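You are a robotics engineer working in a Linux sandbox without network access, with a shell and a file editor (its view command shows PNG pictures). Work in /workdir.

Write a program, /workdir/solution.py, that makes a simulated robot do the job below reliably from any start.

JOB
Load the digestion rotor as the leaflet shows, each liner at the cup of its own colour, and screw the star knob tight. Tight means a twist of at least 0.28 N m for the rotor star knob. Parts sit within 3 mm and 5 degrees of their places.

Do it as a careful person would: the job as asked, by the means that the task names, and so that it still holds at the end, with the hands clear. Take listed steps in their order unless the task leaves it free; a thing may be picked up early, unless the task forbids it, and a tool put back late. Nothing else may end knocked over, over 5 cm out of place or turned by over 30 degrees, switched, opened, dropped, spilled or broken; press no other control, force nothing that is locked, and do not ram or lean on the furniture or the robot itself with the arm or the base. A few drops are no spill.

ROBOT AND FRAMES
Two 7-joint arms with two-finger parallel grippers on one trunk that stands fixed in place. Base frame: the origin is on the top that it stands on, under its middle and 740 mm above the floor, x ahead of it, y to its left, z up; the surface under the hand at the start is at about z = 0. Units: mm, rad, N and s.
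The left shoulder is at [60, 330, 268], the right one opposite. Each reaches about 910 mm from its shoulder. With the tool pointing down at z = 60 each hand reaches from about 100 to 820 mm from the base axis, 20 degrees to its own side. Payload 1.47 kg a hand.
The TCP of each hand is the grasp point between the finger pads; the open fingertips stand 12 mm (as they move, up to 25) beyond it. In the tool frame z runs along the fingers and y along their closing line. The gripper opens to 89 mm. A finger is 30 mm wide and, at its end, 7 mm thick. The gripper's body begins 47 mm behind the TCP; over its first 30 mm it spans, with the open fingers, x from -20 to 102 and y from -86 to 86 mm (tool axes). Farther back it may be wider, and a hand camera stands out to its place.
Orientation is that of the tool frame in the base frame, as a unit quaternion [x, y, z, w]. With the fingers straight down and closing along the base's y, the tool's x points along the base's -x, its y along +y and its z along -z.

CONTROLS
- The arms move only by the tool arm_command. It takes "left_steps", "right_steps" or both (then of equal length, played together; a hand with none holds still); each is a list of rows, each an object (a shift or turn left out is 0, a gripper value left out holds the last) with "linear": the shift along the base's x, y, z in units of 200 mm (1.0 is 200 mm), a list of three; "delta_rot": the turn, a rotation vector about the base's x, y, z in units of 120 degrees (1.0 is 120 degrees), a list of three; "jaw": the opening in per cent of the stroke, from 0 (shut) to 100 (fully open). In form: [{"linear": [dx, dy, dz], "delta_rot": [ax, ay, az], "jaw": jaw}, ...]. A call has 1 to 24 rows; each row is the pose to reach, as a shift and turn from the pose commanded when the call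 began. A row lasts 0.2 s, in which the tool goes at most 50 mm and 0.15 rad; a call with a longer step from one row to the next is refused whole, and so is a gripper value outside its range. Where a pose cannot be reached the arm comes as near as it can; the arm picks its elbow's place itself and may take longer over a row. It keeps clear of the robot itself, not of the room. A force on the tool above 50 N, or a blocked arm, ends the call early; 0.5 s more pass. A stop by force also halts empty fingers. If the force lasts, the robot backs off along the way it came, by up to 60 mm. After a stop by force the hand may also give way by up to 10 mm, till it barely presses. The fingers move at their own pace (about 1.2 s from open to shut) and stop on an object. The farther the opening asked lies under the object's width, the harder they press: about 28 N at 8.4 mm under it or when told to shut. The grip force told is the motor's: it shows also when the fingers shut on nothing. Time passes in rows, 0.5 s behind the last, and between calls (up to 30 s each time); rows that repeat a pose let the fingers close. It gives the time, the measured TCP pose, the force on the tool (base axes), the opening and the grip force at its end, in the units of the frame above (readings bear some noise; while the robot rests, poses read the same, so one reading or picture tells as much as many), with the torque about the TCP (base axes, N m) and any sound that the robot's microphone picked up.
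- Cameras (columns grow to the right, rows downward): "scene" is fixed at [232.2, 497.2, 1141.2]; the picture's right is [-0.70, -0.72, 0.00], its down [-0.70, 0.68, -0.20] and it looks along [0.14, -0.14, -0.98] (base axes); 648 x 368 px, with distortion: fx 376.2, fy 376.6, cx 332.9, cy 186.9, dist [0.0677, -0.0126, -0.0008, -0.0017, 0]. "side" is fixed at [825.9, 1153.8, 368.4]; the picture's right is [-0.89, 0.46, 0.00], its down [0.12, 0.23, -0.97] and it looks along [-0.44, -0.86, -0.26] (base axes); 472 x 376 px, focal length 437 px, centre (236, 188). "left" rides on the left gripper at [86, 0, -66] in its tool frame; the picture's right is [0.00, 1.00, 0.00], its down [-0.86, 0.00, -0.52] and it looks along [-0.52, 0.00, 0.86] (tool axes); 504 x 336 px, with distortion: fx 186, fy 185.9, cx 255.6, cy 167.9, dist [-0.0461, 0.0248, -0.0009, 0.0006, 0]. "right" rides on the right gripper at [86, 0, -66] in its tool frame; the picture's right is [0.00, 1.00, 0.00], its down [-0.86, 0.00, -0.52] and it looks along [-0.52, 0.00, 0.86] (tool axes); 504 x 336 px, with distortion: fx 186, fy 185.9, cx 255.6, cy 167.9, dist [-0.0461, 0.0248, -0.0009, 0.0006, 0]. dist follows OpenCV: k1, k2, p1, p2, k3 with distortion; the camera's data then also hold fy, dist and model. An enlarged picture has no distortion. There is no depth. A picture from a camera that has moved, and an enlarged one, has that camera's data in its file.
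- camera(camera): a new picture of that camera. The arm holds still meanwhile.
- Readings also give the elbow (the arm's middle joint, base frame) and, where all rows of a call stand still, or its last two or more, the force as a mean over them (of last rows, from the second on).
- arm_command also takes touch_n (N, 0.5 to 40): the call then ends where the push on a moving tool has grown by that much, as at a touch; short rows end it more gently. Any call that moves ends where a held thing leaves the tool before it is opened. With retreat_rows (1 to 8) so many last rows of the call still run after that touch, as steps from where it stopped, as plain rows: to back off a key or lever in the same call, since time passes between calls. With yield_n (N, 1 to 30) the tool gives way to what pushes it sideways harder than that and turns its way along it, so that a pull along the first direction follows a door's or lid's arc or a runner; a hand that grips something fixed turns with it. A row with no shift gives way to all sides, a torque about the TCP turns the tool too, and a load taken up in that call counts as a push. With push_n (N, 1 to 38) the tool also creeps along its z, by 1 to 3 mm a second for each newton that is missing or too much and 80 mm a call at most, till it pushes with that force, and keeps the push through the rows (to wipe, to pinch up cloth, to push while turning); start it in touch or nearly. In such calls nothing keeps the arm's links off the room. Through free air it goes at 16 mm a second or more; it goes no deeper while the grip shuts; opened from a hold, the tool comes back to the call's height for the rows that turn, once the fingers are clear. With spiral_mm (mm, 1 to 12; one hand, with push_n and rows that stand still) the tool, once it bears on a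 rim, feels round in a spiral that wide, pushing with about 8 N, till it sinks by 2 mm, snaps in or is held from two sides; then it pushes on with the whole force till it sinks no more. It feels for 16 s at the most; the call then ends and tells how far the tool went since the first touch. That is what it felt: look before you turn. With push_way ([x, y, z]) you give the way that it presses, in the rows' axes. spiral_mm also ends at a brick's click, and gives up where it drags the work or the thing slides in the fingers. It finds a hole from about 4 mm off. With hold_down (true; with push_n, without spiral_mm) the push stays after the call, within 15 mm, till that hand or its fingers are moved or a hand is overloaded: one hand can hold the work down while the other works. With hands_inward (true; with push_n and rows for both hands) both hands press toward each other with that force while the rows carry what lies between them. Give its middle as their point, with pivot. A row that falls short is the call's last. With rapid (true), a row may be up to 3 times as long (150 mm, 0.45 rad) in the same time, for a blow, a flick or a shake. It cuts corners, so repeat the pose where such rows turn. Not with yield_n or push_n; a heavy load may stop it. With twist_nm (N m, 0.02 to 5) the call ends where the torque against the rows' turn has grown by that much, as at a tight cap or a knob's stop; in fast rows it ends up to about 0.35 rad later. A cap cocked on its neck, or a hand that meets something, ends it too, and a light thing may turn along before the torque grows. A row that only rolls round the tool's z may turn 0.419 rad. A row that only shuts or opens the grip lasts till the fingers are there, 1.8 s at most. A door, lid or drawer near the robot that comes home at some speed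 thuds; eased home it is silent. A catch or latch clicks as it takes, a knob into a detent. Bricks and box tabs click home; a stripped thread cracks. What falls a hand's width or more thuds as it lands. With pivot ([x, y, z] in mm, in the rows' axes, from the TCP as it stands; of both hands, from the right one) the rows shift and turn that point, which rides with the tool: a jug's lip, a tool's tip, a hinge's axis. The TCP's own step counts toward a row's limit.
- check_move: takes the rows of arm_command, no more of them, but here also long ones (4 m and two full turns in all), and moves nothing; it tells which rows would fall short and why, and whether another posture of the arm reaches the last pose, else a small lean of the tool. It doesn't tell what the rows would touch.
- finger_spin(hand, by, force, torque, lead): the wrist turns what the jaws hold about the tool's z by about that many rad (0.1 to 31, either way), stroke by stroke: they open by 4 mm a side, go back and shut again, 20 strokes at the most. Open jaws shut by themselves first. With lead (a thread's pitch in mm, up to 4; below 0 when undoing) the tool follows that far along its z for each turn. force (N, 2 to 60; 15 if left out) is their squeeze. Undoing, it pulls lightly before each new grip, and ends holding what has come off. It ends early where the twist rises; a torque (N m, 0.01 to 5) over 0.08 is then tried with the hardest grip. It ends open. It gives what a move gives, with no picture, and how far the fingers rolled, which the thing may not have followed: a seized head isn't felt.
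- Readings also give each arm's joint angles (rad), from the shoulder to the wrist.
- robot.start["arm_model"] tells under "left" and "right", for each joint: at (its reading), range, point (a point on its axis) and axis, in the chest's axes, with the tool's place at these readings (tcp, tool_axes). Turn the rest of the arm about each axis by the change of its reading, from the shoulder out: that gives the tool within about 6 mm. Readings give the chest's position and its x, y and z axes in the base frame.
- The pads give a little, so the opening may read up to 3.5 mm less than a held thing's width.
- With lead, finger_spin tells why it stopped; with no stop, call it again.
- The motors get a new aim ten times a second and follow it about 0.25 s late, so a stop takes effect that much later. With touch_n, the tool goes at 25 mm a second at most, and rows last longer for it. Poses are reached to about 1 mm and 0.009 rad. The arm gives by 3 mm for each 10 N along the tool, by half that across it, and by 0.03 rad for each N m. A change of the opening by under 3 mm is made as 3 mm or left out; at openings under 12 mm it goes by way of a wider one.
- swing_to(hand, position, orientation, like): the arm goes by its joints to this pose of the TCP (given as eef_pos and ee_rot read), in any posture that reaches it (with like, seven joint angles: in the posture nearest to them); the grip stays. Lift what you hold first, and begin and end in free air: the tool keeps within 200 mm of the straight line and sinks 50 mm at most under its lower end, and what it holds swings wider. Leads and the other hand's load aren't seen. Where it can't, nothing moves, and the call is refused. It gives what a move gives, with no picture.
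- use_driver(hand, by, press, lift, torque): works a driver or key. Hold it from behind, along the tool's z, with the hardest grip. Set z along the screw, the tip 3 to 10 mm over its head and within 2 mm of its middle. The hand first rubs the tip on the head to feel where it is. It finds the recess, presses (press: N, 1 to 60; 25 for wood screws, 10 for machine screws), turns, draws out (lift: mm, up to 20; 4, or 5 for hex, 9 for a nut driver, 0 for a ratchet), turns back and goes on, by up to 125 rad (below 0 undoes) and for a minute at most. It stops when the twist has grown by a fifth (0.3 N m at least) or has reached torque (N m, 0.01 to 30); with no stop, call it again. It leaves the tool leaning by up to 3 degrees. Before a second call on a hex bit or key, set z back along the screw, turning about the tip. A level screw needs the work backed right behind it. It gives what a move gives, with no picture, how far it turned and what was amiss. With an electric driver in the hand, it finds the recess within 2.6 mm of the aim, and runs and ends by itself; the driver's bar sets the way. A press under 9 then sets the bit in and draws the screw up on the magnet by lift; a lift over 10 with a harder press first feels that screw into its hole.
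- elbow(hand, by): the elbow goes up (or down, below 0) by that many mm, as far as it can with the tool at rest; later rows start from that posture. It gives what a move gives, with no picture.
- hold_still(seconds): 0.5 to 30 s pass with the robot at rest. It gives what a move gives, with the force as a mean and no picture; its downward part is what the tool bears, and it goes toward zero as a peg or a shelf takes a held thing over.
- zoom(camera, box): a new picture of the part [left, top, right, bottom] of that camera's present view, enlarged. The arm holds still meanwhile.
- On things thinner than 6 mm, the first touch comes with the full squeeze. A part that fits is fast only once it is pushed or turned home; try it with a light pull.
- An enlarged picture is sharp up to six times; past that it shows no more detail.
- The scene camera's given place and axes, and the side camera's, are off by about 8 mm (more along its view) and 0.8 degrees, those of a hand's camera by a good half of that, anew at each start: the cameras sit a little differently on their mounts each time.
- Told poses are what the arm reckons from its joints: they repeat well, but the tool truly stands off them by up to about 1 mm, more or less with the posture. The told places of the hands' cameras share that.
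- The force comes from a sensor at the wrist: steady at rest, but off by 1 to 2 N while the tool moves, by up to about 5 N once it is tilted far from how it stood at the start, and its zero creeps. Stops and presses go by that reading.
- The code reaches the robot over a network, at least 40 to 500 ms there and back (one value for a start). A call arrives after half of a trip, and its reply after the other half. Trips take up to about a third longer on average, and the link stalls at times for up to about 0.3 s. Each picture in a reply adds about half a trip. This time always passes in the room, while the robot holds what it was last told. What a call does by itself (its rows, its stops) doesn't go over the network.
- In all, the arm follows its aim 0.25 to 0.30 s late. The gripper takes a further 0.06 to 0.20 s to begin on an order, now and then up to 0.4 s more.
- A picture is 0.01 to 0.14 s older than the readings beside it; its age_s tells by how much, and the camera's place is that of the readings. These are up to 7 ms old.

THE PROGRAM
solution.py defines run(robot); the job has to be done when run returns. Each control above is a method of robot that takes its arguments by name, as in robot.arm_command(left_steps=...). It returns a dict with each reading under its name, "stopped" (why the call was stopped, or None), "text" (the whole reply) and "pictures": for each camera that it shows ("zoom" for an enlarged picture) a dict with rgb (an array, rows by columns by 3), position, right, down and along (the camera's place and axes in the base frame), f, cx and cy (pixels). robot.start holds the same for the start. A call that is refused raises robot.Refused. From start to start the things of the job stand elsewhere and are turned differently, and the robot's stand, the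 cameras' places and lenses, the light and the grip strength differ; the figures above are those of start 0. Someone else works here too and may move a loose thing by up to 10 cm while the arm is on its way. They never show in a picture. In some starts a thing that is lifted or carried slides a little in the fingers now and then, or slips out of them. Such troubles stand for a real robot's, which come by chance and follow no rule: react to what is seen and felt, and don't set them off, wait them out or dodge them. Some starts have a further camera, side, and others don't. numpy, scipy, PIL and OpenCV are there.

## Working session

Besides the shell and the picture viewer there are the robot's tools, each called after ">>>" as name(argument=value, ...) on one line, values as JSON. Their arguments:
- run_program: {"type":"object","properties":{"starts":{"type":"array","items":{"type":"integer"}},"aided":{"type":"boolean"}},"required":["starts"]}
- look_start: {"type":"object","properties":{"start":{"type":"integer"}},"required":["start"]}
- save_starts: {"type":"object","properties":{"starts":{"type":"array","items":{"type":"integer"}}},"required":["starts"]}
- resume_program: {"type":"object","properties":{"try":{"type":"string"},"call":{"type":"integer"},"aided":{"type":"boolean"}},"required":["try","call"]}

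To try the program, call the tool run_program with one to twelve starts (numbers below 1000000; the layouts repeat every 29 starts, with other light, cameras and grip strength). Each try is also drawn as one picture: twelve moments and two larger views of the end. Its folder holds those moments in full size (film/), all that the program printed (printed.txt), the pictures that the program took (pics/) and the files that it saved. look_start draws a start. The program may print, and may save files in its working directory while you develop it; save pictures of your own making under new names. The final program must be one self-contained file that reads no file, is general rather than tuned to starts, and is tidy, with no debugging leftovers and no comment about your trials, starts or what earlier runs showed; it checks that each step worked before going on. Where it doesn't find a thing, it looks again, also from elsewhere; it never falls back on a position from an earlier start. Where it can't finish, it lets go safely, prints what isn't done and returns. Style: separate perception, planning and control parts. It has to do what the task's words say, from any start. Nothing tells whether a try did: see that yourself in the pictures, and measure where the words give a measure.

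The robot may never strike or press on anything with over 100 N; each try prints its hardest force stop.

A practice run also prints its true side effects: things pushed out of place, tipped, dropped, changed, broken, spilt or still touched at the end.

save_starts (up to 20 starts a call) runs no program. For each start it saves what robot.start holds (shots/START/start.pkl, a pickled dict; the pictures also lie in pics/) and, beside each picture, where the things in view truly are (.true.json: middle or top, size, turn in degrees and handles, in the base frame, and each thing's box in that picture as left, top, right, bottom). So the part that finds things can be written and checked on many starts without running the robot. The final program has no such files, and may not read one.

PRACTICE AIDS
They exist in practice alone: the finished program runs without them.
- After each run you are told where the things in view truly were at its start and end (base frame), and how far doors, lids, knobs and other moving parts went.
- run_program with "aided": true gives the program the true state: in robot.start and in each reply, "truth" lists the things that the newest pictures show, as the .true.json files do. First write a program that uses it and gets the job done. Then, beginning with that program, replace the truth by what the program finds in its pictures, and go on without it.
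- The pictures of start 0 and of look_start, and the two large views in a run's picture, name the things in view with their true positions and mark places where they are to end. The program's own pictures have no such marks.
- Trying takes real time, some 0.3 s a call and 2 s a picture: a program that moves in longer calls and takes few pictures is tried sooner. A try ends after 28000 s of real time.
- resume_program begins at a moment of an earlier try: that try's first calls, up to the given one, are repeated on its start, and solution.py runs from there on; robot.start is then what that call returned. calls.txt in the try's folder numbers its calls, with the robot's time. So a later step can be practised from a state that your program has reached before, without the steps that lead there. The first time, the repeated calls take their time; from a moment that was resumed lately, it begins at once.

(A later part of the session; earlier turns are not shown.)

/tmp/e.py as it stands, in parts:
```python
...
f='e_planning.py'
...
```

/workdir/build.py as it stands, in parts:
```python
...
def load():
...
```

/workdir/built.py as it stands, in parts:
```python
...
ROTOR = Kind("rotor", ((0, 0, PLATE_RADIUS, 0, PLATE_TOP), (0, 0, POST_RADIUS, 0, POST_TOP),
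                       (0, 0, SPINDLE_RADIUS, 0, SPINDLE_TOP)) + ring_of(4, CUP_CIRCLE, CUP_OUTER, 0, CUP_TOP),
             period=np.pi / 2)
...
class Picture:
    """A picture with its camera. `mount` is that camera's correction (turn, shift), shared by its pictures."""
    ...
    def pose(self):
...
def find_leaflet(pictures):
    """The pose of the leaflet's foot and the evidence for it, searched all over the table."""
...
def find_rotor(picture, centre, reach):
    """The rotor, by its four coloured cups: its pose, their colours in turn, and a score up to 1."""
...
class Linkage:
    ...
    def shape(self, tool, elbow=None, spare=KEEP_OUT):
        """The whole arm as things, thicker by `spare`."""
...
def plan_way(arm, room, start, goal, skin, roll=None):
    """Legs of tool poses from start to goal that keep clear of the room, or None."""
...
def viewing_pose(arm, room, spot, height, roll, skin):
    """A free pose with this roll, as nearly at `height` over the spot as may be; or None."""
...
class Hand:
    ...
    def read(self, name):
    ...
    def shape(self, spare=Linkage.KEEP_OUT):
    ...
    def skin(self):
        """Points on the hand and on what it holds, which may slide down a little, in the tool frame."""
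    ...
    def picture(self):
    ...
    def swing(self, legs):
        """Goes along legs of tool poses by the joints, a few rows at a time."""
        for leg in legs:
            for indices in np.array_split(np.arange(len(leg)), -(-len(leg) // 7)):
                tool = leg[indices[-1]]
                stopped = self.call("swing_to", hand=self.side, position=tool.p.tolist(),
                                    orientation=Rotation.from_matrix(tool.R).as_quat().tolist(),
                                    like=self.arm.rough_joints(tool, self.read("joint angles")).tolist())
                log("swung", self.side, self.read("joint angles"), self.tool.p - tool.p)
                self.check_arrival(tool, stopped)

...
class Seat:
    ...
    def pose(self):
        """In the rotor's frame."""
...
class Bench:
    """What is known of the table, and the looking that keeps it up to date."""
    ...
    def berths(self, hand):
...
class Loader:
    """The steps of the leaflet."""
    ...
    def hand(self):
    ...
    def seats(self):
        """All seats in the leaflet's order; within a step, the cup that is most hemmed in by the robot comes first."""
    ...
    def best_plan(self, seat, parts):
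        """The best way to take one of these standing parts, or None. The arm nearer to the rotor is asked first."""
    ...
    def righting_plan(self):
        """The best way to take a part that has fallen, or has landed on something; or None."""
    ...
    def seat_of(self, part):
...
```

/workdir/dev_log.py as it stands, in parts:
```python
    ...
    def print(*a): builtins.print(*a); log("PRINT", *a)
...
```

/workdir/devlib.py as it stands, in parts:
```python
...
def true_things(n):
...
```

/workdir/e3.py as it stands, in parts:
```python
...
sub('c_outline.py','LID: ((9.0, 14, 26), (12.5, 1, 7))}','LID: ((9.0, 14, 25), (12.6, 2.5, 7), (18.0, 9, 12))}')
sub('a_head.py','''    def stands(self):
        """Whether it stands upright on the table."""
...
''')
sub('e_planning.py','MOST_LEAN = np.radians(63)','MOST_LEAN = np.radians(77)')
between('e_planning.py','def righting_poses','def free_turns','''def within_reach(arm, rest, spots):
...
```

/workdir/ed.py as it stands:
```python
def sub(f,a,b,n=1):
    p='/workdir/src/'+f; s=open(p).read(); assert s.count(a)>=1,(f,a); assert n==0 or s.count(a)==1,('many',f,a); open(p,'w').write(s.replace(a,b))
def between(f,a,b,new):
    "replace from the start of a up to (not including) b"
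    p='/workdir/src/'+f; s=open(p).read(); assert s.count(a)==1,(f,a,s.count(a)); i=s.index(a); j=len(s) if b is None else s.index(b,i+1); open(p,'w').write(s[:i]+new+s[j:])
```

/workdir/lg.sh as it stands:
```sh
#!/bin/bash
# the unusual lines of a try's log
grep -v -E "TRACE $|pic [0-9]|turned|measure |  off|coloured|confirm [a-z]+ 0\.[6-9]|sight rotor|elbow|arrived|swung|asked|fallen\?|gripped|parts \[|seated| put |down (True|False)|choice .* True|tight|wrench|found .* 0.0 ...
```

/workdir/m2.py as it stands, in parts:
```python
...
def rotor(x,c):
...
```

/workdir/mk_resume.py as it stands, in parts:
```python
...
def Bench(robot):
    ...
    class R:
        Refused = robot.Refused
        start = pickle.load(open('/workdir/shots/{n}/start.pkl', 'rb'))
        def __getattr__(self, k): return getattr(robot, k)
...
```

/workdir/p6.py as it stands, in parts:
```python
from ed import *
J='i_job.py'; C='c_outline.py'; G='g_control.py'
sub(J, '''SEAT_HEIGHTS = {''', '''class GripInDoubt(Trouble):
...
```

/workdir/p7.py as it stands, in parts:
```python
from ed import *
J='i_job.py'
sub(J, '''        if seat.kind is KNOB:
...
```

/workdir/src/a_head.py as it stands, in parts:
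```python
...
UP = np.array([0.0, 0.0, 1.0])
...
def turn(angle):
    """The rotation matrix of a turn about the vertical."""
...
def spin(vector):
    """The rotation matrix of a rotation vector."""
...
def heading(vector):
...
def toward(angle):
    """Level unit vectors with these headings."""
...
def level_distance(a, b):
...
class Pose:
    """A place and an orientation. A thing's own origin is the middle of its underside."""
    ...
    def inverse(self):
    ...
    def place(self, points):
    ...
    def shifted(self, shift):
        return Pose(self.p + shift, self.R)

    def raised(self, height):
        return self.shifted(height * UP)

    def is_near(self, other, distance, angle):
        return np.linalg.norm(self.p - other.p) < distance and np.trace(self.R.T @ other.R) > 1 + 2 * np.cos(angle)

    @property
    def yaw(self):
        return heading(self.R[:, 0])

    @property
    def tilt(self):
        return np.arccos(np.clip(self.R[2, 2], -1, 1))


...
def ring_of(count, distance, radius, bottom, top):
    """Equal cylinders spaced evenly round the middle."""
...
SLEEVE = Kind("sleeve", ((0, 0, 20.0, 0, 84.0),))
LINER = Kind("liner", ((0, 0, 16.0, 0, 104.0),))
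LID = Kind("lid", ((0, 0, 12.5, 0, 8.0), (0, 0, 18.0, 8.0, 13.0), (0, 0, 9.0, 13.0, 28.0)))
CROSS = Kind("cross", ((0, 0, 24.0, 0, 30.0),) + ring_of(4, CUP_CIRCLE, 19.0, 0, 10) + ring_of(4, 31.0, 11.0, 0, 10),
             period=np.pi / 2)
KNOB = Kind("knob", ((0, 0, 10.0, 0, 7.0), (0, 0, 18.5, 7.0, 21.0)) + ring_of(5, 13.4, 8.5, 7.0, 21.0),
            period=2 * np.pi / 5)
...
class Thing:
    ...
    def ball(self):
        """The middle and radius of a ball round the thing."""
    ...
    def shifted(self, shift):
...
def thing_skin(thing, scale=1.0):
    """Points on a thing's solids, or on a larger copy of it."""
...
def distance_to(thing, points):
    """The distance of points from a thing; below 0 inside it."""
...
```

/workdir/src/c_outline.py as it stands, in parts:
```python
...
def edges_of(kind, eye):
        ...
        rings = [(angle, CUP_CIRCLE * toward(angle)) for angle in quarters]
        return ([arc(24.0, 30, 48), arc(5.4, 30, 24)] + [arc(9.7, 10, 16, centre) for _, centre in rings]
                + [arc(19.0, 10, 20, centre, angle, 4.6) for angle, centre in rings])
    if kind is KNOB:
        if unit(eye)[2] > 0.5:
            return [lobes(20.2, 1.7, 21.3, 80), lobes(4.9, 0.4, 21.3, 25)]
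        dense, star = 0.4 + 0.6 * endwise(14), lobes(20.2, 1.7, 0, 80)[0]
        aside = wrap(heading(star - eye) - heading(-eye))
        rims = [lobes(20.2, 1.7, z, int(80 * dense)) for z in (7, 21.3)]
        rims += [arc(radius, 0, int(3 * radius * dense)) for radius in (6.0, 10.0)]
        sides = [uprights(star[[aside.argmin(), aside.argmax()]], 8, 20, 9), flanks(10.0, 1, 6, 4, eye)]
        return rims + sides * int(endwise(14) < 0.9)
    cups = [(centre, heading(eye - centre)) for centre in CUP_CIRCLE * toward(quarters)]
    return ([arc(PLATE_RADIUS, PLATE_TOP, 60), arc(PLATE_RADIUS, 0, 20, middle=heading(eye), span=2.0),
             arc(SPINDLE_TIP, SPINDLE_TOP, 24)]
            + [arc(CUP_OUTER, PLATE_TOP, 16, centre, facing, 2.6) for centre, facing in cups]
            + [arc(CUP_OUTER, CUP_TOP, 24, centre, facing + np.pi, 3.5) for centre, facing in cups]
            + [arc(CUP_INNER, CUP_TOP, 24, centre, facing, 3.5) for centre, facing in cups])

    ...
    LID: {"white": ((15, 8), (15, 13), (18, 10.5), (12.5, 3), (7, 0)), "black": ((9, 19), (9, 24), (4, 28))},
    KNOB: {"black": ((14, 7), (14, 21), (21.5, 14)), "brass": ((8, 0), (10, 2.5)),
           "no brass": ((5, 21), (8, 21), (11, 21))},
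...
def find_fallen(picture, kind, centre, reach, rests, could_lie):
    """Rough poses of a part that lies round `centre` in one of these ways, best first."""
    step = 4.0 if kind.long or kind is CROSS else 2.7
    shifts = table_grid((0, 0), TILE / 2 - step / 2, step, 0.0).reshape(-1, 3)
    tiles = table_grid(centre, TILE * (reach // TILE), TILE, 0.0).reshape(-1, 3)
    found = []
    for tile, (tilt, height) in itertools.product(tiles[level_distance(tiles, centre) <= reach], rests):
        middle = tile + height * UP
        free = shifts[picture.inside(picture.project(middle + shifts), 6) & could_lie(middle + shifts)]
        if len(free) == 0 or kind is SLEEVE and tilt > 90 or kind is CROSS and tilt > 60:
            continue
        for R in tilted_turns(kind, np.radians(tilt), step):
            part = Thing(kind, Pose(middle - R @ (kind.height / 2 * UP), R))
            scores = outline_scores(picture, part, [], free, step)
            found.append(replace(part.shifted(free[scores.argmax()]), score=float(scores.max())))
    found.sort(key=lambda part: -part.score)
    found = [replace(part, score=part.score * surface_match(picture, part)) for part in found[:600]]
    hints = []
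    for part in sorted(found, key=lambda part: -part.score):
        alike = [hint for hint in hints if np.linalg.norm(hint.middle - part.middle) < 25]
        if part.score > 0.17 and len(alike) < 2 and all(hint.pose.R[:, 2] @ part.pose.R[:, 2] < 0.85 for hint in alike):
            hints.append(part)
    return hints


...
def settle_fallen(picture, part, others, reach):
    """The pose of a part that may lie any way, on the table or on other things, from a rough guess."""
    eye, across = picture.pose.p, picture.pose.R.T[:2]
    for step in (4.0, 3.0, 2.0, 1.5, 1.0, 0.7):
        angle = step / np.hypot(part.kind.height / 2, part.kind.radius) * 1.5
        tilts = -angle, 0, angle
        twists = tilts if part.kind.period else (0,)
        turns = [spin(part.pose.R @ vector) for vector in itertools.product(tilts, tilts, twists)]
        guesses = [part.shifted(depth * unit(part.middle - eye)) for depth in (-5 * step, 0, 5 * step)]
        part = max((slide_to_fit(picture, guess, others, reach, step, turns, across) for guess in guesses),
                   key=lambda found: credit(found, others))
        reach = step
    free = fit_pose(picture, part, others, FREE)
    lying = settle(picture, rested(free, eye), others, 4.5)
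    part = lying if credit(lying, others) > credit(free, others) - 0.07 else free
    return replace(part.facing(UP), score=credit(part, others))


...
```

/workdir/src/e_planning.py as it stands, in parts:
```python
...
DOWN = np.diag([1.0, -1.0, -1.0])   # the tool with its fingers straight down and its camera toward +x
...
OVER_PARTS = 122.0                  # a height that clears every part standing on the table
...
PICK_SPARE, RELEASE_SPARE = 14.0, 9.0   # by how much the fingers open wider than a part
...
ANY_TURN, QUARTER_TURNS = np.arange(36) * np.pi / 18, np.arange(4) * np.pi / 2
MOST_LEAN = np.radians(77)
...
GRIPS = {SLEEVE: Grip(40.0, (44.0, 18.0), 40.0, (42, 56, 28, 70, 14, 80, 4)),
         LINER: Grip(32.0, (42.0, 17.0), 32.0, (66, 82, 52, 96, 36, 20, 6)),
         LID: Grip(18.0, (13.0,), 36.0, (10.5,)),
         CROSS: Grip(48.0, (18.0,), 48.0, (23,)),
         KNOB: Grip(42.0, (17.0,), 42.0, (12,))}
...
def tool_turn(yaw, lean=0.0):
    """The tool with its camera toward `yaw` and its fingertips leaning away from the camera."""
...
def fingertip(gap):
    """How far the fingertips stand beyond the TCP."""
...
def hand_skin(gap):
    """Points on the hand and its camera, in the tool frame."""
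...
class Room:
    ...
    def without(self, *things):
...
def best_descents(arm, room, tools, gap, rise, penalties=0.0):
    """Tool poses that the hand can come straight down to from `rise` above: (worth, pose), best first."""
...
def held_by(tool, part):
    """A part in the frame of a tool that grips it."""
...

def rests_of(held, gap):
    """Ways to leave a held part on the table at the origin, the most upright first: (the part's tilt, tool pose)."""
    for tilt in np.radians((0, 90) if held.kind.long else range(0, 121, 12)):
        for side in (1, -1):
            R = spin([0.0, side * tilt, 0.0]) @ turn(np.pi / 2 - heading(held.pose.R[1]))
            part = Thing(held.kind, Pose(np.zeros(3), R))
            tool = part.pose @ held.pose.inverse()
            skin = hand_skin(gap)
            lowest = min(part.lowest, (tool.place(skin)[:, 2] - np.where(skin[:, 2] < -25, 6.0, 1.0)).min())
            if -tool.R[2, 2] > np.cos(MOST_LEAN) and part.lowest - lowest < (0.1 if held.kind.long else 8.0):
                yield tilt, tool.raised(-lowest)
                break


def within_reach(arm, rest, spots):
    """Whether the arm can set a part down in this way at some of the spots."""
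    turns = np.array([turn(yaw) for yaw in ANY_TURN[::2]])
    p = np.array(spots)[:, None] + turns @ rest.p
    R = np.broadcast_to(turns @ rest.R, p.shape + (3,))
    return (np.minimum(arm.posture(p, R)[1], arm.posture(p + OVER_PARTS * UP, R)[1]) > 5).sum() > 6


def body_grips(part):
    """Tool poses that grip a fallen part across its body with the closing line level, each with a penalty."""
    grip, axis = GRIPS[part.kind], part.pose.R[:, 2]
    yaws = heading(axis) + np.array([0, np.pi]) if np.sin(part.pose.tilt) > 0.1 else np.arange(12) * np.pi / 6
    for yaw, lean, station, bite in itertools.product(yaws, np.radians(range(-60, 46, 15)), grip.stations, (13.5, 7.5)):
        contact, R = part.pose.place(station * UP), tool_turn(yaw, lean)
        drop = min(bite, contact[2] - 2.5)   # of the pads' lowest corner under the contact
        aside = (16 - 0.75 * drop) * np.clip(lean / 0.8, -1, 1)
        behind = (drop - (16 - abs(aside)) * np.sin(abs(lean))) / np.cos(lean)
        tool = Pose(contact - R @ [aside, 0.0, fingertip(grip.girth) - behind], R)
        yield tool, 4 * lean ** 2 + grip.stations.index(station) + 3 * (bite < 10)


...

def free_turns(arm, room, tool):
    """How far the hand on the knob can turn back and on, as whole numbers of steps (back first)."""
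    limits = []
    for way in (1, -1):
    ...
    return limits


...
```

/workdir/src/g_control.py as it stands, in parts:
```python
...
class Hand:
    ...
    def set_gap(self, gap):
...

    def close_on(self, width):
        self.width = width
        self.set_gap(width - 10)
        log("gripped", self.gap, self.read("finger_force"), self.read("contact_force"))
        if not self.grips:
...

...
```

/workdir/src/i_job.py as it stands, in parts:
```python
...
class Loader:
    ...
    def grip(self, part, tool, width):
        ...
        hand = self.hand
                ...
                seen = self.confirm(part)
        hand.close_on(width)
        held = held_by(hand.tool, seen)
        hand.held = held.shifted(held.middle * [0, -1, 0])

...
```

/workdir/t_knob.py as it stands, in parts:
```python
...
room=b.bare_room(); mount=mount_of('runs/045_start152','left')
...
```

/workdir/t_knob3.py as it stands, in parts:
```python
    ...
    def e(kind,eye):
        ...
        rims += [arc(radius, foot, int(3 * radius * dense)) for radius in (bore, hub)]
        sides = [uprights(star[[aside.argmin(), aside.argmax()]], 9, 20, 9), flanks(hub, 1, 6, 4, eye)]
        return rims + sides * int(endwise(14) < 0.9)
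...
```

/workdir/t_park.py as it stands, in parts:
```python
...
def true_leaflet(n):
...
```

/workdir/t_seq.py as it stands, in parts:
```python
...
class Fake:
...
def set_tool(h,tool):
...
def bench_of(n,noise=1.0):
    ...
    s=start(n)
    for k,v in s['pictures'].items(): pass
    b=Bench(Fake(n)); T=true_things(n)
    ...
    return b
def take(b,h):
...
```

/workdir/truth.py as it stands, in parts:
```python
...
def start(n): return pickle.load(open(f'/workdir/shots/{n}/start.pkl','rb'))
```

```bash
cd /workdir && python3 - <<'E'
from ed import *
sub('a_head.py','((0, 0, 10.0, 0, 7.0), (0, 0, 18.5, 7.0, 21.0)) + ring_of(5, 13.4, 8.5, 7.0, 21.0)','((0, 0, 10.0, 0, 8.0), (0, 0, 18.5, 8.0, 21.0)) + ring_of(5, 13.4, 8.5, 8.0, 21.0)')
sub('c_outline.py','for z in (7, 21.3)]','for z in (8.1, 21.3)]')
sub('c_outline.py','aside.argmax()]], 8, 20, 9)','aside.argmax()]], 9, 20, 9)')
sub('c_outline.py','((14, 7), (14, 21), (21.5, 14))','((14, 8), (14, 21), (19, 14))')
sub('c_outline.py','''    eye, across = picture.pose.p, picture.pose.R.T[:2]
    for step in (4.0, 3.0, 2.0, 1.5, 1.0, 0.7):
        angle = step / np.hypot(part.kind.height / 2, part.kind.radius) * 1.5
''','''    eye, across, size = picture.pose.p, picture.pose.R.T[:2], part.ball[1]
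    for step in (4.0, 3.0, 2.0, 1.5, 1.0, 0.7)[int(size < 30):]:
        angle = 1.5 * step / size
''')
E
python3 t_knob.py | cut -c1-150 | grep -E "(90|180) ->"
cat > t_reach.py <<'E'
from t_seq import *
n=int(sys.argv[1]); kind={'lid':LID,'sleeve':SLEEVE,'liner':LINER,'knob':KNOB}[sys.argv[2]]; tilt=np.radians(float(sys.argv[3]))
b=bench_of(n,0); take(b,b.hands[0]); L=Loader(b); b.loose=[]
for s in L.seats():
    if s.kind is kind: break
    b.loaded[s]=Thing(s.kind,s.pose)
set_tool(b.hand,viewing_pose(b.hand.arm,b.room(),b.rotor.pose.p,350,0,b.hand.skin()))
print(b.rotor.pose.p, b.hand.arm.shoulder)
for ang in map(float,sys.argv[4:]):
  for r in (100,120,145,170,200):
    out=[]
    for az in range(0,360 if kind is not SLEEVE else 180,30):
        R=turn(np.radians(az+ang))@spin([0,tilt,0]); mid=b.hand.arm.shoulder*[1,1,0]+r*toward(np.radians(ang))
        p=Thing(kind,Pose(mid-R@(kind.height/2*UP),R),'red' if kind is LINER else None); p=p.shifted(-p.lowest*UP)
        if level_distance(thing_skin(p),b.hand.arm.shoulder).min()<58 or distance_to(b.rotor,thing_skin(p)).min()<0: out.append('   x '); continue
        b.loose=[p]; plan=L.righting_plan()
        out.append(' NONE' if plan is None else '%4.0f%s'%(plan.worth,plan.hand.side[0]))
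    print(ang,r,' '.join(out),flush=True)
E
time python3 t_reach.py 161 lid 124 -18 -70 & python3 t_reach.py 161 sleeve 90 -18 -70 > /tmp/s.txt; wait; cat /tmp/s.txt
```

```text
     180 -> [270.91 -36.68  10.5 ] 180 0.9 True
     90 -> [272.36 -44.79  19.7 ] 90 0.46 False
     90 -> [513.93 258.12  19.51] 90 0.73 True
     90 -> [513.93 258.46  19.38] 90 0.83 True
     90 -> [513.85 258.49  19.52] 90 0.8 True
     90 -> [513.83 258.28  19.39] 90 0.79 True
     90 -> [513.72 258.21  19.38] 90 0.79 True
     90 -> [513.97 258.57  19.38] 90 0.82 True
     90 -> [514.06 258.27  19.46] 90 0.83 True
[341. 211.   0.] [ 60.1 330.  268.2]
-18.0 100  -39l  NONE  NONE  NONE  NONE  NONE  -42l  NONE  NONE  NONE  NONE  NONE
-18.0 120  -26l  -14l  -35l  NONE  -51l  NONE  -58l  -36l  -53l  NONE  -33l  NONE
-18.0 145  NONE  -22l  -13l  -31l  NONE  NONE  NONE  -51l  -35l  -20l  -35l  NONE
-18.0 170  NONE  NONE  -18l  -15l  NONE  NONE  NONE  NONE  -44l  -40l  NONE  NONE
-18.0 200  NONE  NONE  NONE    x     x   NONE  NONE    x     x   NONE  NONE  NONE
-70.0 100  -14l  NONE  NONE  NONE  NONE  -51l  -36l  NONE  NONE  NONE  NONE  NONE
-70.0 120  -11l  -14l  -15l  NONE  -41l  -34l  -33l  -34l  -43l  NONE  -14l  -12l
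-70.0 145  -11l  -12l  -13l  -18l  -35l  -34l  -33l  -34l  -35l  -15l  -13l  -12l
-70.0 170  -11l  -12l  -13l  -27l  -40l  -29l  -28l  -29l  -35l  -15l  -13l  -14l
-70.0 200   -7l   -8l   -8l  -17l  NONE  -28l  -27l  -28l  -29l   -9l  -30l   -8l
[341. 211.   0.] [ 60.1 330.  268.2]
-18.0 100  -34l    x    -4l  NONE   -2l    x 
-18.0 120  -35l    4l    1l   -6l    2l  -35l
-18.0 145  -36l   -3l    4l    1l    4l  -29l
-18.0 170  -35l  -19l    4l    3l    1l  -25l
-18.0 200    x     x     x     x     x     x 
-70.0 100    5l    x   -41l  NONE   -0l    x 
-70.0 120    5l    4l   -1l   -1l    2l    4l
-70.0 145    5l    4l    4l    3l  -26l    4l
-70.0 170    5l    4l    4l    3l  -27l    2l
-70.0 200    5l    4l    4l    3l   -5l    3l
real	0m46.716s
user	0m45.515s
sys	0m0.709s
```

```bash
cd /workdir && python3 - <<'E'
from ed import *
sub('a_head.py','''    @property
    def radius(self):
        return max(np.hypot''','''    @property
    def small(self):
        """Whether it fits between the open fingers whichever way it lies."""
        return max(self.height, 2 * self.radius) < 50

    @property
    def radius(self):
        return max(np.hypot''')
sub('c_outline.py','''    eye, across, size = picture.pose.p, picture.pose.R.T[:2], part.ball[1]
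    for step in (4.0, 3.0, 2.0, 1.5, 1.0, 0.7)[int(size < 30):]:
        angle = 1.5 * step / size
''','''    eye, across = picture.pose.p, picture.pose.R.T[:2]
    for step in (4.0, 3.0, 2.0, 1.5, 1.0, 0.7)[int(part.kind.small):]:
        angle = 1.5 * step / part.ball[1]
''')
sub('c_outline.py','step = 4.0 if kind.long or kind is CROSS else 2.7','step = 2.7 if kind.small else 4.0')
between('e_planning.py','def rests_of','def within_reach','''def rests_of(held, gap):
    """Ways to leave a held part on the table at the origin, the most upright first: (the part's tilt, tool pose)."""
    skin, closing = hand_skin(gap), held.pose.R[1]

    def rest(R):
        """The tool with the part turned like this, and how far over the table the part is let go."""
        part = Thing(held.kind, Pose(np.zeros(3), R))
        tool = part.pose @ held.pose.inverse()
        lowest = min(part.lowest, (tool.place(skin)[:, 2] - np.where(skin[:, 2] < -25, 6.0, 1.0)).min())
        return tool.raised(-lowest), part.lowest - lowest

    if abs(closing[2]) > 0.35:   # held askew, it can only be left as it is
        yield Pose(np.zeros(3), DOWN @ held.pose.R).tilt, rest(DOWN @ held.pose.R)[0]
        return
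    for tilt in np.radians((0, 90) if held.kind.long else range(0, 121, 12)):
        for side in (1, -1):
            tool, drop = rest(spin([0.0, side * tilt, 0.0]) @ turn(np.pi / 2 - heading(closing)))
            if -tool.R[2, 2] > np.cos(MOST_LEAN) and drop < (0.1 if held.kind.long else 8.0):
                yield tilt, tool
                break


''')
between('e_planning.py','def body_grips','def free_turns','''def body_grips(part, yaws):
    """Tool poses that grip a fallen part's body with the closing line level, each with a penalty."""
    grip = GRIPS[part.kind]
    for yaw, lean, station, bite in itertools.product(yaws, np.radians(range(-60, 46, 15)), grip.stations, (13.5, 7.5)):
        contact, R = part.pose.place(station * UP), tool_turn(yaw, lean)
        drop = min(bite, contact[2] - 2.5)   # of the pads' lowest corner under the contact
        aside = (16 - 0.75 * drop) * np.clip(lean / 0.8, -1, 1)
        behind = (drop - (16 - abs(aside)) * np.sin(abs(lean))) / np.cos(lean)
        tool = Pose(contact - R @ [aside, 0.0, fingertip(grip.girth) - behind], R)
        yield tool, 4 * lean ** 2 + grip.stations.index(station) + 3 * (bite < 10)


def righting_poses(arm, room, part, spare, spots):
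    """Grips on a fallen part as (worth, pose), best first. The more upright it can be left at the spots, the better.

    A small part that is hemmed in is taken from any side, just to get it into the open.
    """
    def descents(yaws):
        tools, penalties = zip(*body_grips(part, yaws))
        options = best_descents(arm, room.without(part), tools, girth + spare, OVER_PARTS, penalties)
        return [option for option in options if distance_to(part, option[1].place(hand_skin(girth + 6))).min() > 1.5]

    girth, ranked = GRIPS[part.kind].girth, []
    square = heading(part.pose.R[:, 2]) + np.array([0, np.pi])
    for worth, tool in descents(square if np.sin(part.pose.tilt) > 0.1 else ANY_TURN[::3]):
        rests = ((tilt, rest) for tilt, rest in rests_of(held_by(tool, part), girth + RELEASE_SPARE)
                 if within_reach(arm, rest, spots))
        ranked += [(worth - 25 * tilt - 6 * (1 + rest.R[2, 2]), tool) for tilt, rest in itertools.islice(rests, 1)]
    if not ranked and part.kind.small:
        return [(worth - 70, tool) for worth, tool in descents(ANY_TURN[::2])]
    return sorted(ranked, key=lambda item: -item[0])


''')
sub('g_control.py','''    def close_on(self, width):
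        self.width = width
        self.set_gap(width - 10)
''','''    def close_on(self, width, least=None):
        """Closes the fingers on a thing of this width or, if it may turn between them, of at least `least`."""
        self.set_gap((least or width) - 10)
        self.width = float(np.clip(self.gap + 1.0, least or width, width))
''')
sub('i_job.py','        hand.close_on(width)\n','        hand.close_on(width, 16.0 if part.toppled and part.kind.small else None)\n')
E
grep -h "gripped" runs/047_start152/log.txt runs/041*/log.txt | awk '{print int($3)}' | sort -n | uniq -c; time python3 t_reach.py 161 lid 124 -18 -70 40 & python3 t_reach.py 161 knob 90 -18 40 > /tmp/s.txt; wait; cat /tmp/s.txt
```

```text
     23 17
     27 18
     41 31
     13 32
      2 38
     38 39
     12 40
     64 41
     70 42
      1 44
      7 46
      1 47
      4 48
[341. 211.   0.] [ 60.1 330.  268.2]
-18.0 100  -39l  -79l  NONE  NONE  NONE  -83l  -42l  -67l  -64l  -66l  -71l  -75l
-18.0 120  -26l  -14l  -35l  -63l  -51l  -61l  -58l  -36l  -53l  -63l  -33l  -62l
-18.0 145  -56l  -22l  -13l  -31l  -56l  -56l  -56l  -51l  -35l  -20l  -35l  -56l
-18.0 170  -60l  -61l  -18l  -15l  -65l  -65l  -65l  -64l  -44l  -40l  -61l  -60l
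-18.0 200  NONE  NONE  NONE    x     x   NONE  NONE    x     x   NONE  NONE  NONE
-70.0 100  -14l  -62l  -60l  -58l  -57l  -51l  -36l  -57l  -59l  -61l  -62l  -63l
-70.0 120  -11l  -14l  -15l  -54l  -41l  -34l  -33l  -34l  -43l  -54l  -14l  -12l
-70.0 145  -11l  -12l  -13l  -18l  -35l  -34l  -33l  -34l  -35l  -15l  -13l  -12l
-70.0 170  -11l  -12l  -13l  -27l  -40l  -29l  -28l  -29l  -35l  -15l  -13l  -14l
-70.0 200   -7l   -8l   -8l  -17l  -54l  -28l  -27l  -28l  -29l   -9l  -30l   -8l
40.0 100  -27l  -72l  -66l  -63l  -62l  -61l  -40l  -62l  -63l  -66l  -71l  -76l
40.0 120  -11l  -14l  -22l  -54l  -48l  -35l  -33l  -34l  -46l  -54l  -23l  -14l
40.0 145  -11l  -12l  -13l  -15l  -35l  -34l  -33l  -34l  -35l  -27l  -13l  -12l
40.0 170  -11l  -12l  -13l  -15l  -35l  -29l  -28l  -29l  -35l  -15l  -13l  -12l
40.0 200  -11l  -12l  -13l  -14l  -29l  -28l  -27l  -28l  -29l  -14l  -13l  -12l
[341. 211.   0.] [ 60.1 330.  268.2]
-18.0 100   -4l  -69l  -67l  -66l  -67l  -68l  -34l  -76l  -80l  -82l  -81l  -78l
-18.0 120  -12l   -1l  -21l  -64l  -63l  -63l  -28l  -28l  -65l  -66l  -16l  -63l
-18.0 145  -56l  -22l    3l  -16l  -51l  -56l  -56l  -37l  -22l   -5l  -27l  -56l
-18.0 170  -63l  -62l  -12l    0l  -61l  -60l  -60l  -61l  -45l  -29l  -63l  -63l
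-18.0 200  -76l    x     x     x   -74l  -74l  -74l  -74l    x     x     x   -78l
40.0 100   -0l  -62l  -63l  -63l  -64l  -65l  -31l  -64l  -63l  -63l  -62l  -61l
40.0 120    4l    4l   -9l  -54l  -54l  -27l  -20l  -24l  -49l  -54l  -10l    1l
40.0 145    4l    4l    3l   -3l  -22l  -21l  -20l  -21l  -22l  -14l    3l    4l
40.0 170    4l    4l    3l    0l  -22l  -14l  -12l  -14l  -22l    0l    3l    4l
40.0 200    4l    4l    3l    2l  -13l  -12l  -11l  -12l  -13l    2l    3l    4l
real	5m16.181s
user	4m22.213s
sys	0m2.073s
```

```bash
cd /workdir && python3 - <<'E'
from ed import *
sub('e_planning.py','''    def descents(yaws):
        tools, penalties = zip(*body_grips(part, yaws))
''','''    def descents(yaws, offsets=(0.0,)):
        tools, penalties = zip(*((tool.shifted(offset * toward(tool.yaw)), penalty + 0.5 * abs(offset))
                                 for tool, penalty in body_grips(part, yaws) for offset in offsets))
''')
sub('e_planning.py','descents(ANY_TURN[::2])]','descents(ANY_TURN[::2], (0.0, -9.0, 9.0))]')
E
cat > t_reach2.py <<'E'
from t_seq import *
n=int(sys.argv[1]); kind={'lid':LID,'knob':KNOB}[sys.argv[2]]
b=bench_of(n,0); take(b,b.hands[0]); L=Loader(b); b.loose=[]
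for s in L.seats():
    if s.kind is kind: break
    b.loaded[s]=Thing(s.kind,s.pose)
set_tool(b.hand,viewing_pose(b.hand.arm,b.room(),b.rotor.pose.p,350,0,b.hand.skin()))
rng=np.random.default_rng(0)
print(b.rotor.pose.p, np.degrees(b.rotor.pose.yaw))
for r,z,offs in ((65,12,(45,)),(78,12,(45,)),(108,0,(45,0)),(120,0,(45,0))):
  for tilt in map(float,sys.argv[3:]):
    out=[]; t0=time.time()
    for q in range(4):
      for off in offs:
        R=turn(rng.uniform(0,7))@spin([0,np.radians(tilt),0]); mid=b.rotor.pose.place(r*toward(np.radians(90*q+off)))
        p=Thing(kind,Pose(mid-R@(kind.height/2*UP),R)); p=p.shifted((z-p.lowest)*UP)
        b.loose=[p]; plan=L.righting_plan() or (L.best_plan(L.seat_of(p),[p]) if p.stands else None)
        out.append(' NONE' if plan is None else '%4.0f%s'%(plan.worth,plan.hand.side[0]))
    print(r,tilt,' '.join(out),'%.0fs each'%((time.time()-t0)/len(out)),flush=True)
E
python3 t_reach2.py 161 lid 0 124 > /tmp/a.txt & python3 t_reach2.py 161 knob 0 180 > /tmp/s.txt; wait; cat /tmp/a.txt /tmp/s.txt
```

```text
[341. 211.   0.] -92.0
65 0.0  NONE  NONE  NONE  NONE 2s each
65 124.0  NONE  NONE  NONE  NONE 10s each
78 0.0   -2l   -2l  -12l   -3l 3s each
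78 124.0  -78l  -75l  NONE  -70l 10s each
108 0.0   10l    7l    9l    8l    2l    6l    8l  NONE 1s each
108 124.0  -62l  -62l  -14l  -62l  -50l  -38l  -61l  NONE 7s each
120 0.0   14l   13l   14l   13l    5l   13l   14l   -0l 1s each
120 124.0  -54l  -38l  -24l  -39l  -68l  -58l  -39l  -73l 4s each
[341. 211.   0.] -92.0
65 0.0  NONE  NONE  NONE  NONE 1s each
65 180.0  NONE  NONE  NONE  NONE 19s each
78 0.0  NONE  NONE  NONE  NONE 1s each
78 180.0  NONE  -89l  NONE  -90l 16s each
108 0.0  -50r  -40l  -42l  -42l  -55l  -47l  -12l  NONE 1s each
108 180.0  -50r  -40l  -43l  -39l  -91r  -41l  -47l  NONE 9s each
120 0.0    9l  -35l    9l  -33l  -52l  -35l    9l  NONE 1s each
120 180.0  -44r  -34l  -37l  -33l  -54l  -35l  -39l  -72l 6s each
```

```bash
cd /workdir && sed -n 315,321p runs/045_start161/calls.txt; python3 mk_resume.py runs/045_start161 318
```

```text
315 448.4 s arm_command
316 449.6 s arm_command
317 450.9 s arm_command
318 452.2 s arm_command
319 452.3 s camera
320 457.4 s arm_command
321 458.7 s elbow
```

>>> resume_program(try="045_start161", call=318)

```text
start 161: the program ran to its end; ended at 835 s after 214 calls; force stops 0; side effects: none; picture: runs/048_start161/film.png
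truly, at the start (base frame, mm): digestion rotor middle [341.0, 211.0, 84.0], turned -137.0 degrees; pressure sleeve middle [693.0, 246.0, 42.0], turned -31.0 degrees; red banded liner middle [245.0, -77.0, 52.0], turned 136.0 degrees; liner lid middle [398.0, 334.0, 14.0], turned -139.0 degrees; pressure sleeve middle [574.0, 246.0, 42.0], turned 144.0 degrees; yellow banded liner middle [100.0, 171.0, 52.0], turned -64.0 degrees; liner lid middle [603.0, 356.0, 14.0], turned -76.0 degrees; pressure sleeve middle [633.0, 431.0, 42.0], turned 99.0 degrees; green banded liner middle [370.0, 42.0, 52.0], turned -135.0 degrees; liner lid middle [221.0, 356.0, 14.0], turned -173.0 degrees; pressure sleeve middle [263.0, 434.0, 42.0], turned 97.0 degrees; blue banded liner middle [228.0, 100.0, 52.0], turned -117.0 degrees; liner lid middle [297.0, -17.0, 14.0], turned 28.0 degrees; rotor clamping cross middle [497.0, 562.0, 15.0], turned 86.0 degrees; rotor star knob middle [132.0, -91.0, 11.0], turned -158.0 degrees; leaflet middle [531.0, -16.0, 133.0], turned -134.0 degrees
truly, at the end (base frame, mm): digestion rotor middle [341.0, 211.0, 84.0], turned -137.0 degrees; pressure sleeve middle [397.0, 209.0, 56.0], turned -64.0 degrees; red banded liner middle [343.0, 267.0, 66.0], turned 175.0 degrees; liner lid middle [339.0, 155.0, 124.0], turned 174.0 degrees; pressure sleeve middle [339.0, 155.0, 56.0], turned 102.0 degrees; yellow banded liner middle [285.0, 213.0, 66.0], turned -146.0 degrees; liner lid middle [343.0, 267.0, 124.0], turned -49.0 degrees; pressure sleeve middle [285.0, 213.0, 56.0], turned -63.0 degrees; green banded liner middle [339.0, 155.0, 66.0], turned -148.0 degrees; liner lid middle [397.0, 209.0, 124.0], turned -124.0 degrees; pressure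 sleeve middle [343.0, 267.0, 56.0], turned 155.0 degrees; blue banded liner middle [397.0, 209.0, 66.0], turned -78.0 degrees; liner lid middle [285.0, 212.0, 124.0], turned -43.0 degrees; rotor clamping cross middle [341.0, 211.0, 138.0], turned 43.0 degrees; rotor star knob middle [341.0, 211.0, 164.0], turned -107.0 degrees
The rotor is loaded and the knob tightened to 0.49 N m.
real 316 s, cpu 35 s, calls 214
```

```bash
cd /workdir && ./lg.sh runs/048_start161 200 | head -30; grep gripped runs/048_start161/log.txt | head -3; python3 build.py dev_log.py; awk 'length>120' src/*.py | grep -v "log("
```

```text
 10 choice left -55.84 False
 16 review fallen lid [199.03 284.36  14.13] [ 1.05 -1.02 -1.13] 123.80 0.70
 16 pick lid None [188.21 288.63  21.92] moved [ 1.05 -1.02 -1.13] 0.70 [ -0.29 145.71  31.42   0.99  -0.     0.52   0.  ]
 25 set down lid [262.5   41.5   20.94] 106.42 [ -0.98 357.49  33.67   0.28   0.     0.    -0.  ]
 30   down [ 1.04 -0.24 -0.65] [ 0.5 -0.4  1. ] [ 0.51  0.06  0.46  2.65 -0.07  0.43  0.34]
 37 choice left -14.06 False
 42 review fallen lid [280.75  12.13  15.2 ] [-0.78 -1.92 -1.04] 123.24 0.69
 42 pick lid None [289.27  20.15  22.87] moved [-0.78 -1.92 -1.04] 0.69 [ -0.97 387.17  32.45  -1.42  -0.     0.52   0.  ]
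 51 set down lid [648.   301.    12.97] 36.00 [ -0.03 590.43  26.86  -1.71  -0.01  -1.02  -0.  ]
 56   down [ 0.41  0.29 -0.73] [0.5 0.1 0.4] [-0.13  1.1  -0.27  1.17  1.07  1.64 -2.44]
126   twisted [0.19 0.32 7.58] [ 0.  -0.1  3.1]
129 knob off axis [ -0.61  -0.28 160.97]
130 knob off axis [ -0.6   -0.33 161.08]
207 knob off axis [ -0.33   0.23 152.89]
 22 gripped 32.60 20.7 [0.1 0.4 0.5]
 48 gripped 35.50 20.8 [0.8 0.1 0.4]
 72 gripped 17.60 20.6 [0.9 0.2 0.7]
```

>>> save_starts(starts=[2000,2001,2002,2003,2004,2005,2006,2007,2008,2009,2010,2011,2012,2013,2014,2015,2016,2017,2018,2019])

```text
shots/2000: start.pkl, pics/000_scene.true.json, pics/000_right.true.json, pics/000_left.true.json, pics/000_side.true.json
shots/2001: start.pkl, pics/000_scene.true.json, pics/000_right.true.json, pics/000_left.true.json, pics/000_side.true.json
shots/2002: start.pkl, pics/000_scene.true.json, pics/000_right.true.json, pics/000_left.true.json, pics/000_side.true.json
shots/2003: start.pkl, pics/000_scene.true.json, pics/000_right.true.json, pics/000_left.true.json, pics/000_side.true.json
shots/2004: start.pkl, pics/000_scene.true.json, pics/000_right.true.json, pics/000_left.true.json, pics/000_side.true.json
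shots/2005: start.pkl, pics/000_scene.true.json, pics/000_right.true.json, pics/000_left.true.json, pics/000_side.true.json
shots/2006: start.pkl, pics/000_scene.true.json, pics/000_right.true.json, pics/000_left.true.json, pics/000_side.true.json
shots/2007: start.pkl, pics/000_scene.true.json, pics/000_right.true.json, pics/000_left.true.json, pics/000_side.true.json
shots/2008: start.pkl, pics/000_scene.true.json, pics/000_right.true.json, pics/000_left.true.json, pics/000_side.true.json
shots/2009: start.pkl, pics/000_scene.true.json, pics/000_right.true.json, pics/000_left.true.json, pics/000_side.true.json
shots/2010: start.pkl, pics/000_scene.true.json, pics/000_right.true.json, pics/000_left.true.json, pics/000_side.true.json
shots/2011: start.pkl, pics/000_scene.true.json, pics/000_right.true.json, pics/000_left.true.json, pics/000_side.true.json
shots/2012: start.pkl, pics/000_scene.true.json, pics/000_right.true.json, pics/000_left.true.json, pics/000_side.true.json
shots/2013: start.pkl, pics/000_scene.true.json, pics/000_right.true.json, pics/000_left.true.json, pics/000_side.true.json
shots/2014: start.pkl, pics/000_scene.true.json, pics/000_right.true.json, pics/000_left.true.json, pics/000_side.true.json
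shots/2015: start.pkl, pics/000_scene.true.json, pics/000_right.true.json, pics/000_left.true.json, pics/000_side.true.json
shots/2016: start.pkl, pics/000_scene.true.json, pics/000_right.true.json, pics/000_left.true.json, pics/000_side.true.json
shots/2017: start.pkl, pics/000_scene.true.json, pics/000_right.true.json, pics/000_left.true.json, pics/000_side.true.json
shots/2018: start.pkl, pics/000_scene.true.json, pics/000_right.true.json, pics/000_left.true.json, pics/000_side.true.json
shots/2019: start.pkl, pics/000_scene.true.json, pics/000_right.true.json, pics/000_left.true.json, pics/000_side.true.json
```

>>> save_starts(starts=[2020,2021,2022,2023,2024,2025,2026,2027,2028,2029,2030,2031,2032,2033,2034,2035,2036,2037,2038,2039])

```text
shots/2020: start.pkl, pics/000_scene.true.json, pics/000_right.true.json, pics/000_left.true.json, pics/000_side.true.json
shots/2021: start.pkl, pics/000_scene.true.json, pics/000_right.true.json, pics/000_left.true.json, pics/000_side.true.json
shots/2022: start.pkl, pics/000_scene.true.json, pics/000_right.true.json, pics/000_left.true.json, pics/000_side.true.json
shots/2023: start.pkl, pics/000_scene.true.json, pics/000_right.true.json, pics/000_left.true.json, pics/000_side.true.json
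shots/2024: start.pkl, pics/000_scene.true.json, pics/000_right.true.json, pics/000_left.true.json, pics/000_side.true.json
shots/2025: start.pkl, pics/000_scene.true.json, pics/000_right.true.json, pics/000_left.true.json, pics/000_side.true.json
shots/2026: start.pkl, pics/000_scene.true.json, pics/000_right.true.json, pics/000_left.true.json, pics/000_side.true.json
shots/2027: start.pkl, pics/000_scene.true.json, pics/000_right.true.json, pics/000_left.true.json, pics/000_side.true.json
shots/2028: start.pkl, pics/000_scene.true.json, pics/000_right.true.json, pics/000_left.true.json, pics/000_side.true.json
shots/2029: start.pkl, pics/000_scene.true.json, pics/000_right.true.json, pics/000_left.true.json, pics/000_side.true.json
shots/2030: start.pkl, pics/000_scene.true.json, pics/000_right.true.json, pics/000_left.true.json, pics/000_side.true.json
shots/2031: start.pkl, pics/000_scene.true.json, pics/000_right.true.json, pics/000_left.true.json, pics/000_side.true.json
shots/2032: start.pkl, pics/000_scene.true.json, pics/000_right.true.json, pics/000_left.true.json, pics/000_side.true.json
shots/2033: start.pkl, pics/000_scene.true.json, pics/000_right.true.json, pics/000_left.true.json, pics/000_side.true.json
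start 2034: the simulator could not run this start; take another
shots/2035: start.pkl, pics/000_scene.true.json, pics/000_right.true.json, pics/000_left.true.json, pics/000_side.true.json
shots/2036: start.pkl, pics/000_scene.true.json, pics/000_right.true.json, pics/000_left.true.json, pics/000_side.true.json
shots/2037: start.pkl, pics/000_scene.true.json, pics/000_right.true.json, pics/000_left.true.json, pics/000_side.true.json
shots/2038: start.pkl, pics/000_scene.true.json, pics/000_right.true.json, pics/000_left.true.json, pics/000_side.true.json
shots/2039: start.pkl, pics/000_scene.true.json, pics/000_right.true.json, pics/000_left.true.json, pics/000_side.true.json
```

>>> save_starts(starts=[2040,2041,2042,2043,2044,2045,2046,2047,2048,2049,2050,2051,2052,2053,2054,2055,2056,2057,2058,2059])

```text
shots/2040: start.pkl, pics/000_scene.true.json, pics/000_right.true.json, pics/000_left.true.json, pics/000_side.true.json
shots/2041: start.pkl, pics/000_scene.true.json, pics/000_right.true.json, pics/000_left.true.json, pics/000_side.true.json
shots/2042: start.pkl, pics/000_scene.true.json, pics/000_right.true.json, pics/000_left.true.json, pics/000_side.true.json
shots/2043: start.pkl, pics/000_scene.true.json, pics/000_right.true.json, pics/000_left.true.json, pics/000_side.true.json
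shots/2044: start.pkl, pics/000_scene.true.json, pics/000_right.true.json, pics/000_left.true.json, pics/000_side.true.json
shots/2045: start.pkl, pics/000_scene.true.json, pics/000_right.true.json, pics/000_left.true.json, pics/000_side.true.json
shots/2046: start.pkl, pics/000_scene.true.json, pics/000_right.true.json, pics/000_left.true.json, pics/000_side.true.json
shots/2047: start.pkl, pics/000_scene.true.json, pics/000_right.true.json, pics/000_left.true.json, pics/000_side.true.json
shots/2048: start.pkl, pics/000_scene.true.json, pics/000_right.true.json, pics/000_left.true.json, pics/000_side.true.json
shots/2049: start.pkl, pics/000_scene.true.json, pics/000_right.true.json, pics/000_left.true.json, pics/000_side.true.json
shots/2050: start.pkl, pics/000_scene.true.json, pics/000_right.true.json, pics/000_left.true.json, pics/000_side.true.json
shots/2051: start.pkl, pics/000_scene.true.json, pics/000_right.true.json, pics/000_left.true.json, pics/000_side.true.json
shots/2052: start.pkl, pics/000_scene.true.json, pics/000_right.true.json, pics/000_left.true.json, pics/000_side.true.json
shots/2053: start.pkl, pics/000_scene.true.json, pics/000_right.true.json, pics/000_left.true.json, pics/000_side.true.json
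shots/2054: start.pkl, pics/000_scene.true.json, pics/000_right.true.json, pics/000_left.true.json, pics/000_side.true.json
shots/2055: start.pkl, pics/000_scene.true.json, pics/000_right.true.json, pics/000_left.true.json, pics/000_side.true.json
shots/2056: start.pkl, pics/000_scene.true.json, pics/000_right.true.json, pics/000_left.true.json, pics/000_side.true.json
shots/2057: start.pkl, pics/000_scene.true.json, pics/000_right.true.json, pics/000_left.true.json, pics/000_side.true.json
shots/2058: start.pkl, pics/000_scene.true.json, pics/000_right.true.json, pics/000_left.true.json, pics/000_side.true.json
shots/2059: start.pkl, pics/000_scene.true.json, pics/000_right.true.json, pics/000_left.true.json, pics/000_side.true.json
```

```bash
cd /workdir && cat > t_open.py <<'E'
from t_seq import *
for n in map(int,sys.argv[1:]):
    if not os.path.exists(f'shots/{n}/start.pkl'): continue
    s=start(n); pics=[Picture(s["pictures"][k]) for k in ("scene","left","right")]
    L,ev=find_leaflet(pics); T=true_leaflet(n); true=[t for t in true_things(n) if t.kind is ROTOR][0]
    pose,col,score=max((find_rotor(p,L.place([0,-150,0]),450) for p in pics),key=lambda f:f[2])
    b=Bench(Fake(n)); b.leaflet=L; b.rotor=Thing(ROTOR,pose)
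    b.hands.sort(key=lambda hand: level_distance(hand.arm.shoulder, b.rotor.pose.p))
    b.hand,b.idle=b.hands; h=b.hand; i=b.idle
    parks=[plan_way(i.arm,b.room(h.shape()),i.tool,g,i.skin(),-i.arm.sense*i.read('joint angles')[6]) is not None for g in b.berths(i)[:3]]
    j=(h.read('joint angles'),i.read('joint angles'))
    if any(parks): set_tool(i,b.berths(i)[parks.index(True)])
    w=[]
    for roll in (-2.2,-.75,.75,2.2):
        g=viewing_pose(h.arm,b.room(),b.rotor.pose.p,265,roll,h.skin())
        w.append('-' if g is None else int(plan_way(h.arm,b.room(),h.tool,g,h.skin(),-h.arm.sense*h.read('joint angles')[6]) is not None))
    bad=ev<.45 or score<.6 or not all(parks) or w!=[1]*4 or level_distance(L.p,T.p)>25 or level_distance(pose.p,true.pose.p)>25
    print('BAD' if bad else 'ok ',n,n%29,'leaf %.2f %.0f rotor %.2f %.0f'%(ev,level_distance(L.p,T.p),score,level_distance(pose.p,true.pose.p)),h.side,parks,w,'roll %.2f'%h.arm.roll(h.tool),j[0][[0,2,4,6]],j[1][[0,2,4,6]],flush=True)
E
export OMP_NUM_THREADS=1 OPENBLAS_NUM_THREADS=1; python3 t_open.py $(seq 2000 2029) > /tmp/a.txt & python3 t_open.py $(seq 2030 2059) > /tmp/s.txt; wait; cat /tmp/a.txt /tmp/s.txt > /tmp/open.txt; grep BAD /tmp/open.txt; wc -l /tmp/open.txt; sort -k5 -n /tmp/open.txt | head -3;  sort -k8 -n /tmp/open.txt | head -3; awk '{print $0}' /tmp/open.txt | sed 's/.*roll//' | sort -n | awk 'NR%5==0'
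```

```text
BAD 2014 13 leaf 0.90 6 rotor 0.32 80 left [True, True, True] [1, 1, 1, 1] roll 2.60 [-0.86  0.27  0.1   2.5 ] [ 0.43  0.25 -0.03 -2.46]
BAD 2017 16 leaf 0.45 8 rotor 0.97 5 left [True, True, True] [1, 1, 1, 1] roll 2.81 [-1.22  0.77  0.25  2.59] [ 0.77  0.08 -0.01 -2.29]
BAD 2041 11 leaf 0.94 7 rotor 0.94 26 left [True, True, True] [1, 1, 1, 1] roll 2.73 [-0.79  0.33  0.11  2.63] [ 0.6   0.15 -0.03 -2.4 ]
BAD 2044 14 leaf 0.58 6 rotor 0.89 36 right [True, True, True] [1, 1, 1, 1] roll -2.75 [-1.28  0.77  0.29  2.5 ] [ 0.59  0.23 -0.08 -2.31]
BAD 2056 26 leaf 0.72 7 rotor 0.98 33 left [True, True, True] [1, 1, 1, 1] roll 2.60 [-0.8   0.19  0.11  2.48] [ 0.56  0.18 -0.04 -2.39]
59 /tmp/open.txt
BAD 2017 16 leaf 0.45 8 rotor 0.97 5 left [True, True, True] [1, 1, 1, 1] roll 2.81 [-1.22  0.77  0.25  2.59] [ 0.77  0.08 -0.01 -2.29]
ok  2021 20 leaf 0.47 16 rotor 0.96 15 left [True, True, True] [1, 1, 1, 1] roll 2.80 [-0.73  0.32  0.12  2.69] [ 0.56  0.16 -0.03 -2.42]
ok  2008 7 leaf 0.48 5 rotor 0.99 11 left [True, True, True] [1, 1, 1, 1] roll 2.86 [-0.86  0.4   0.25  2.58] [ 0.77  0.09 -0.01 -2.28]
BAD 2014 13 leaf 0.90 6 rotor 0.32 80 left [True, True, True] [1, 1, 1, 1] roll 2.60 [-0.86  0.27  0.1   2.5 ] [ 0.43  0.25 -0.03 -2.46]
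ok  2028 27 leaf 1.00 6 rotor 0.73 14 left [True, True, True] [1, 1, 1, 1] roll 2.53 [-0.98  0.29  0.12  2.42] [ 0.57  0.17 -0.03 -2.4 ]
ok  2005 4 leaf 0.81 6 rotor 0.81 5 left [True, True, True] [1, 1, 1, 1] roll 2.70 [-0.79  0.29  0.1   2.6 ] [ 0.58  0.17 -0.04 -2.39]
 -2.62 [-1.11  0.47  0.19  2.44] [ 0.81  0.06 -0.01 -2.27]
 2.55 [-0.79  0.15  0.06  2.49] [ 0.61  0.13 -0.03 -2.4 ]
 2.58 [-0.96  0.31  0.18  2.4 ] [ 0.78  0.06 -0.   -2.3 ]
 2.60 [-0.95  0.34  0.18  2.43] [ 0.78  0.1  -0.01 -2.26]
 2.67 [-1.17  0.59  0.24  2.45] [ 0.74  0.09 -0.   -2.31]
 2.70 [-0.85  0.3   0.14  2.55] [ 0.8   0.07 -0.01 -2.27]
 2.72 [-0.86  0.37  0.15  2.58] [ 0.36  0.35 -0.09 -2.42]
 2.75 [-1.03  0.47  0.33  2.4 ] [ 0.8   0.07 -0.01 -2.27]
 2.79 [-1.28  0.82  0.26  2.57] [ 1.5  -1.02 -0.81 -2.4 ]
 2.81 [-1.22  0.77  0.25  2.59] [ 0.77  0.08 -0.01 -2.29]
 2.88 [-0.81  0.39  0.22  2.64] [ 0.74  0.08 -0.03 -2.31]
```

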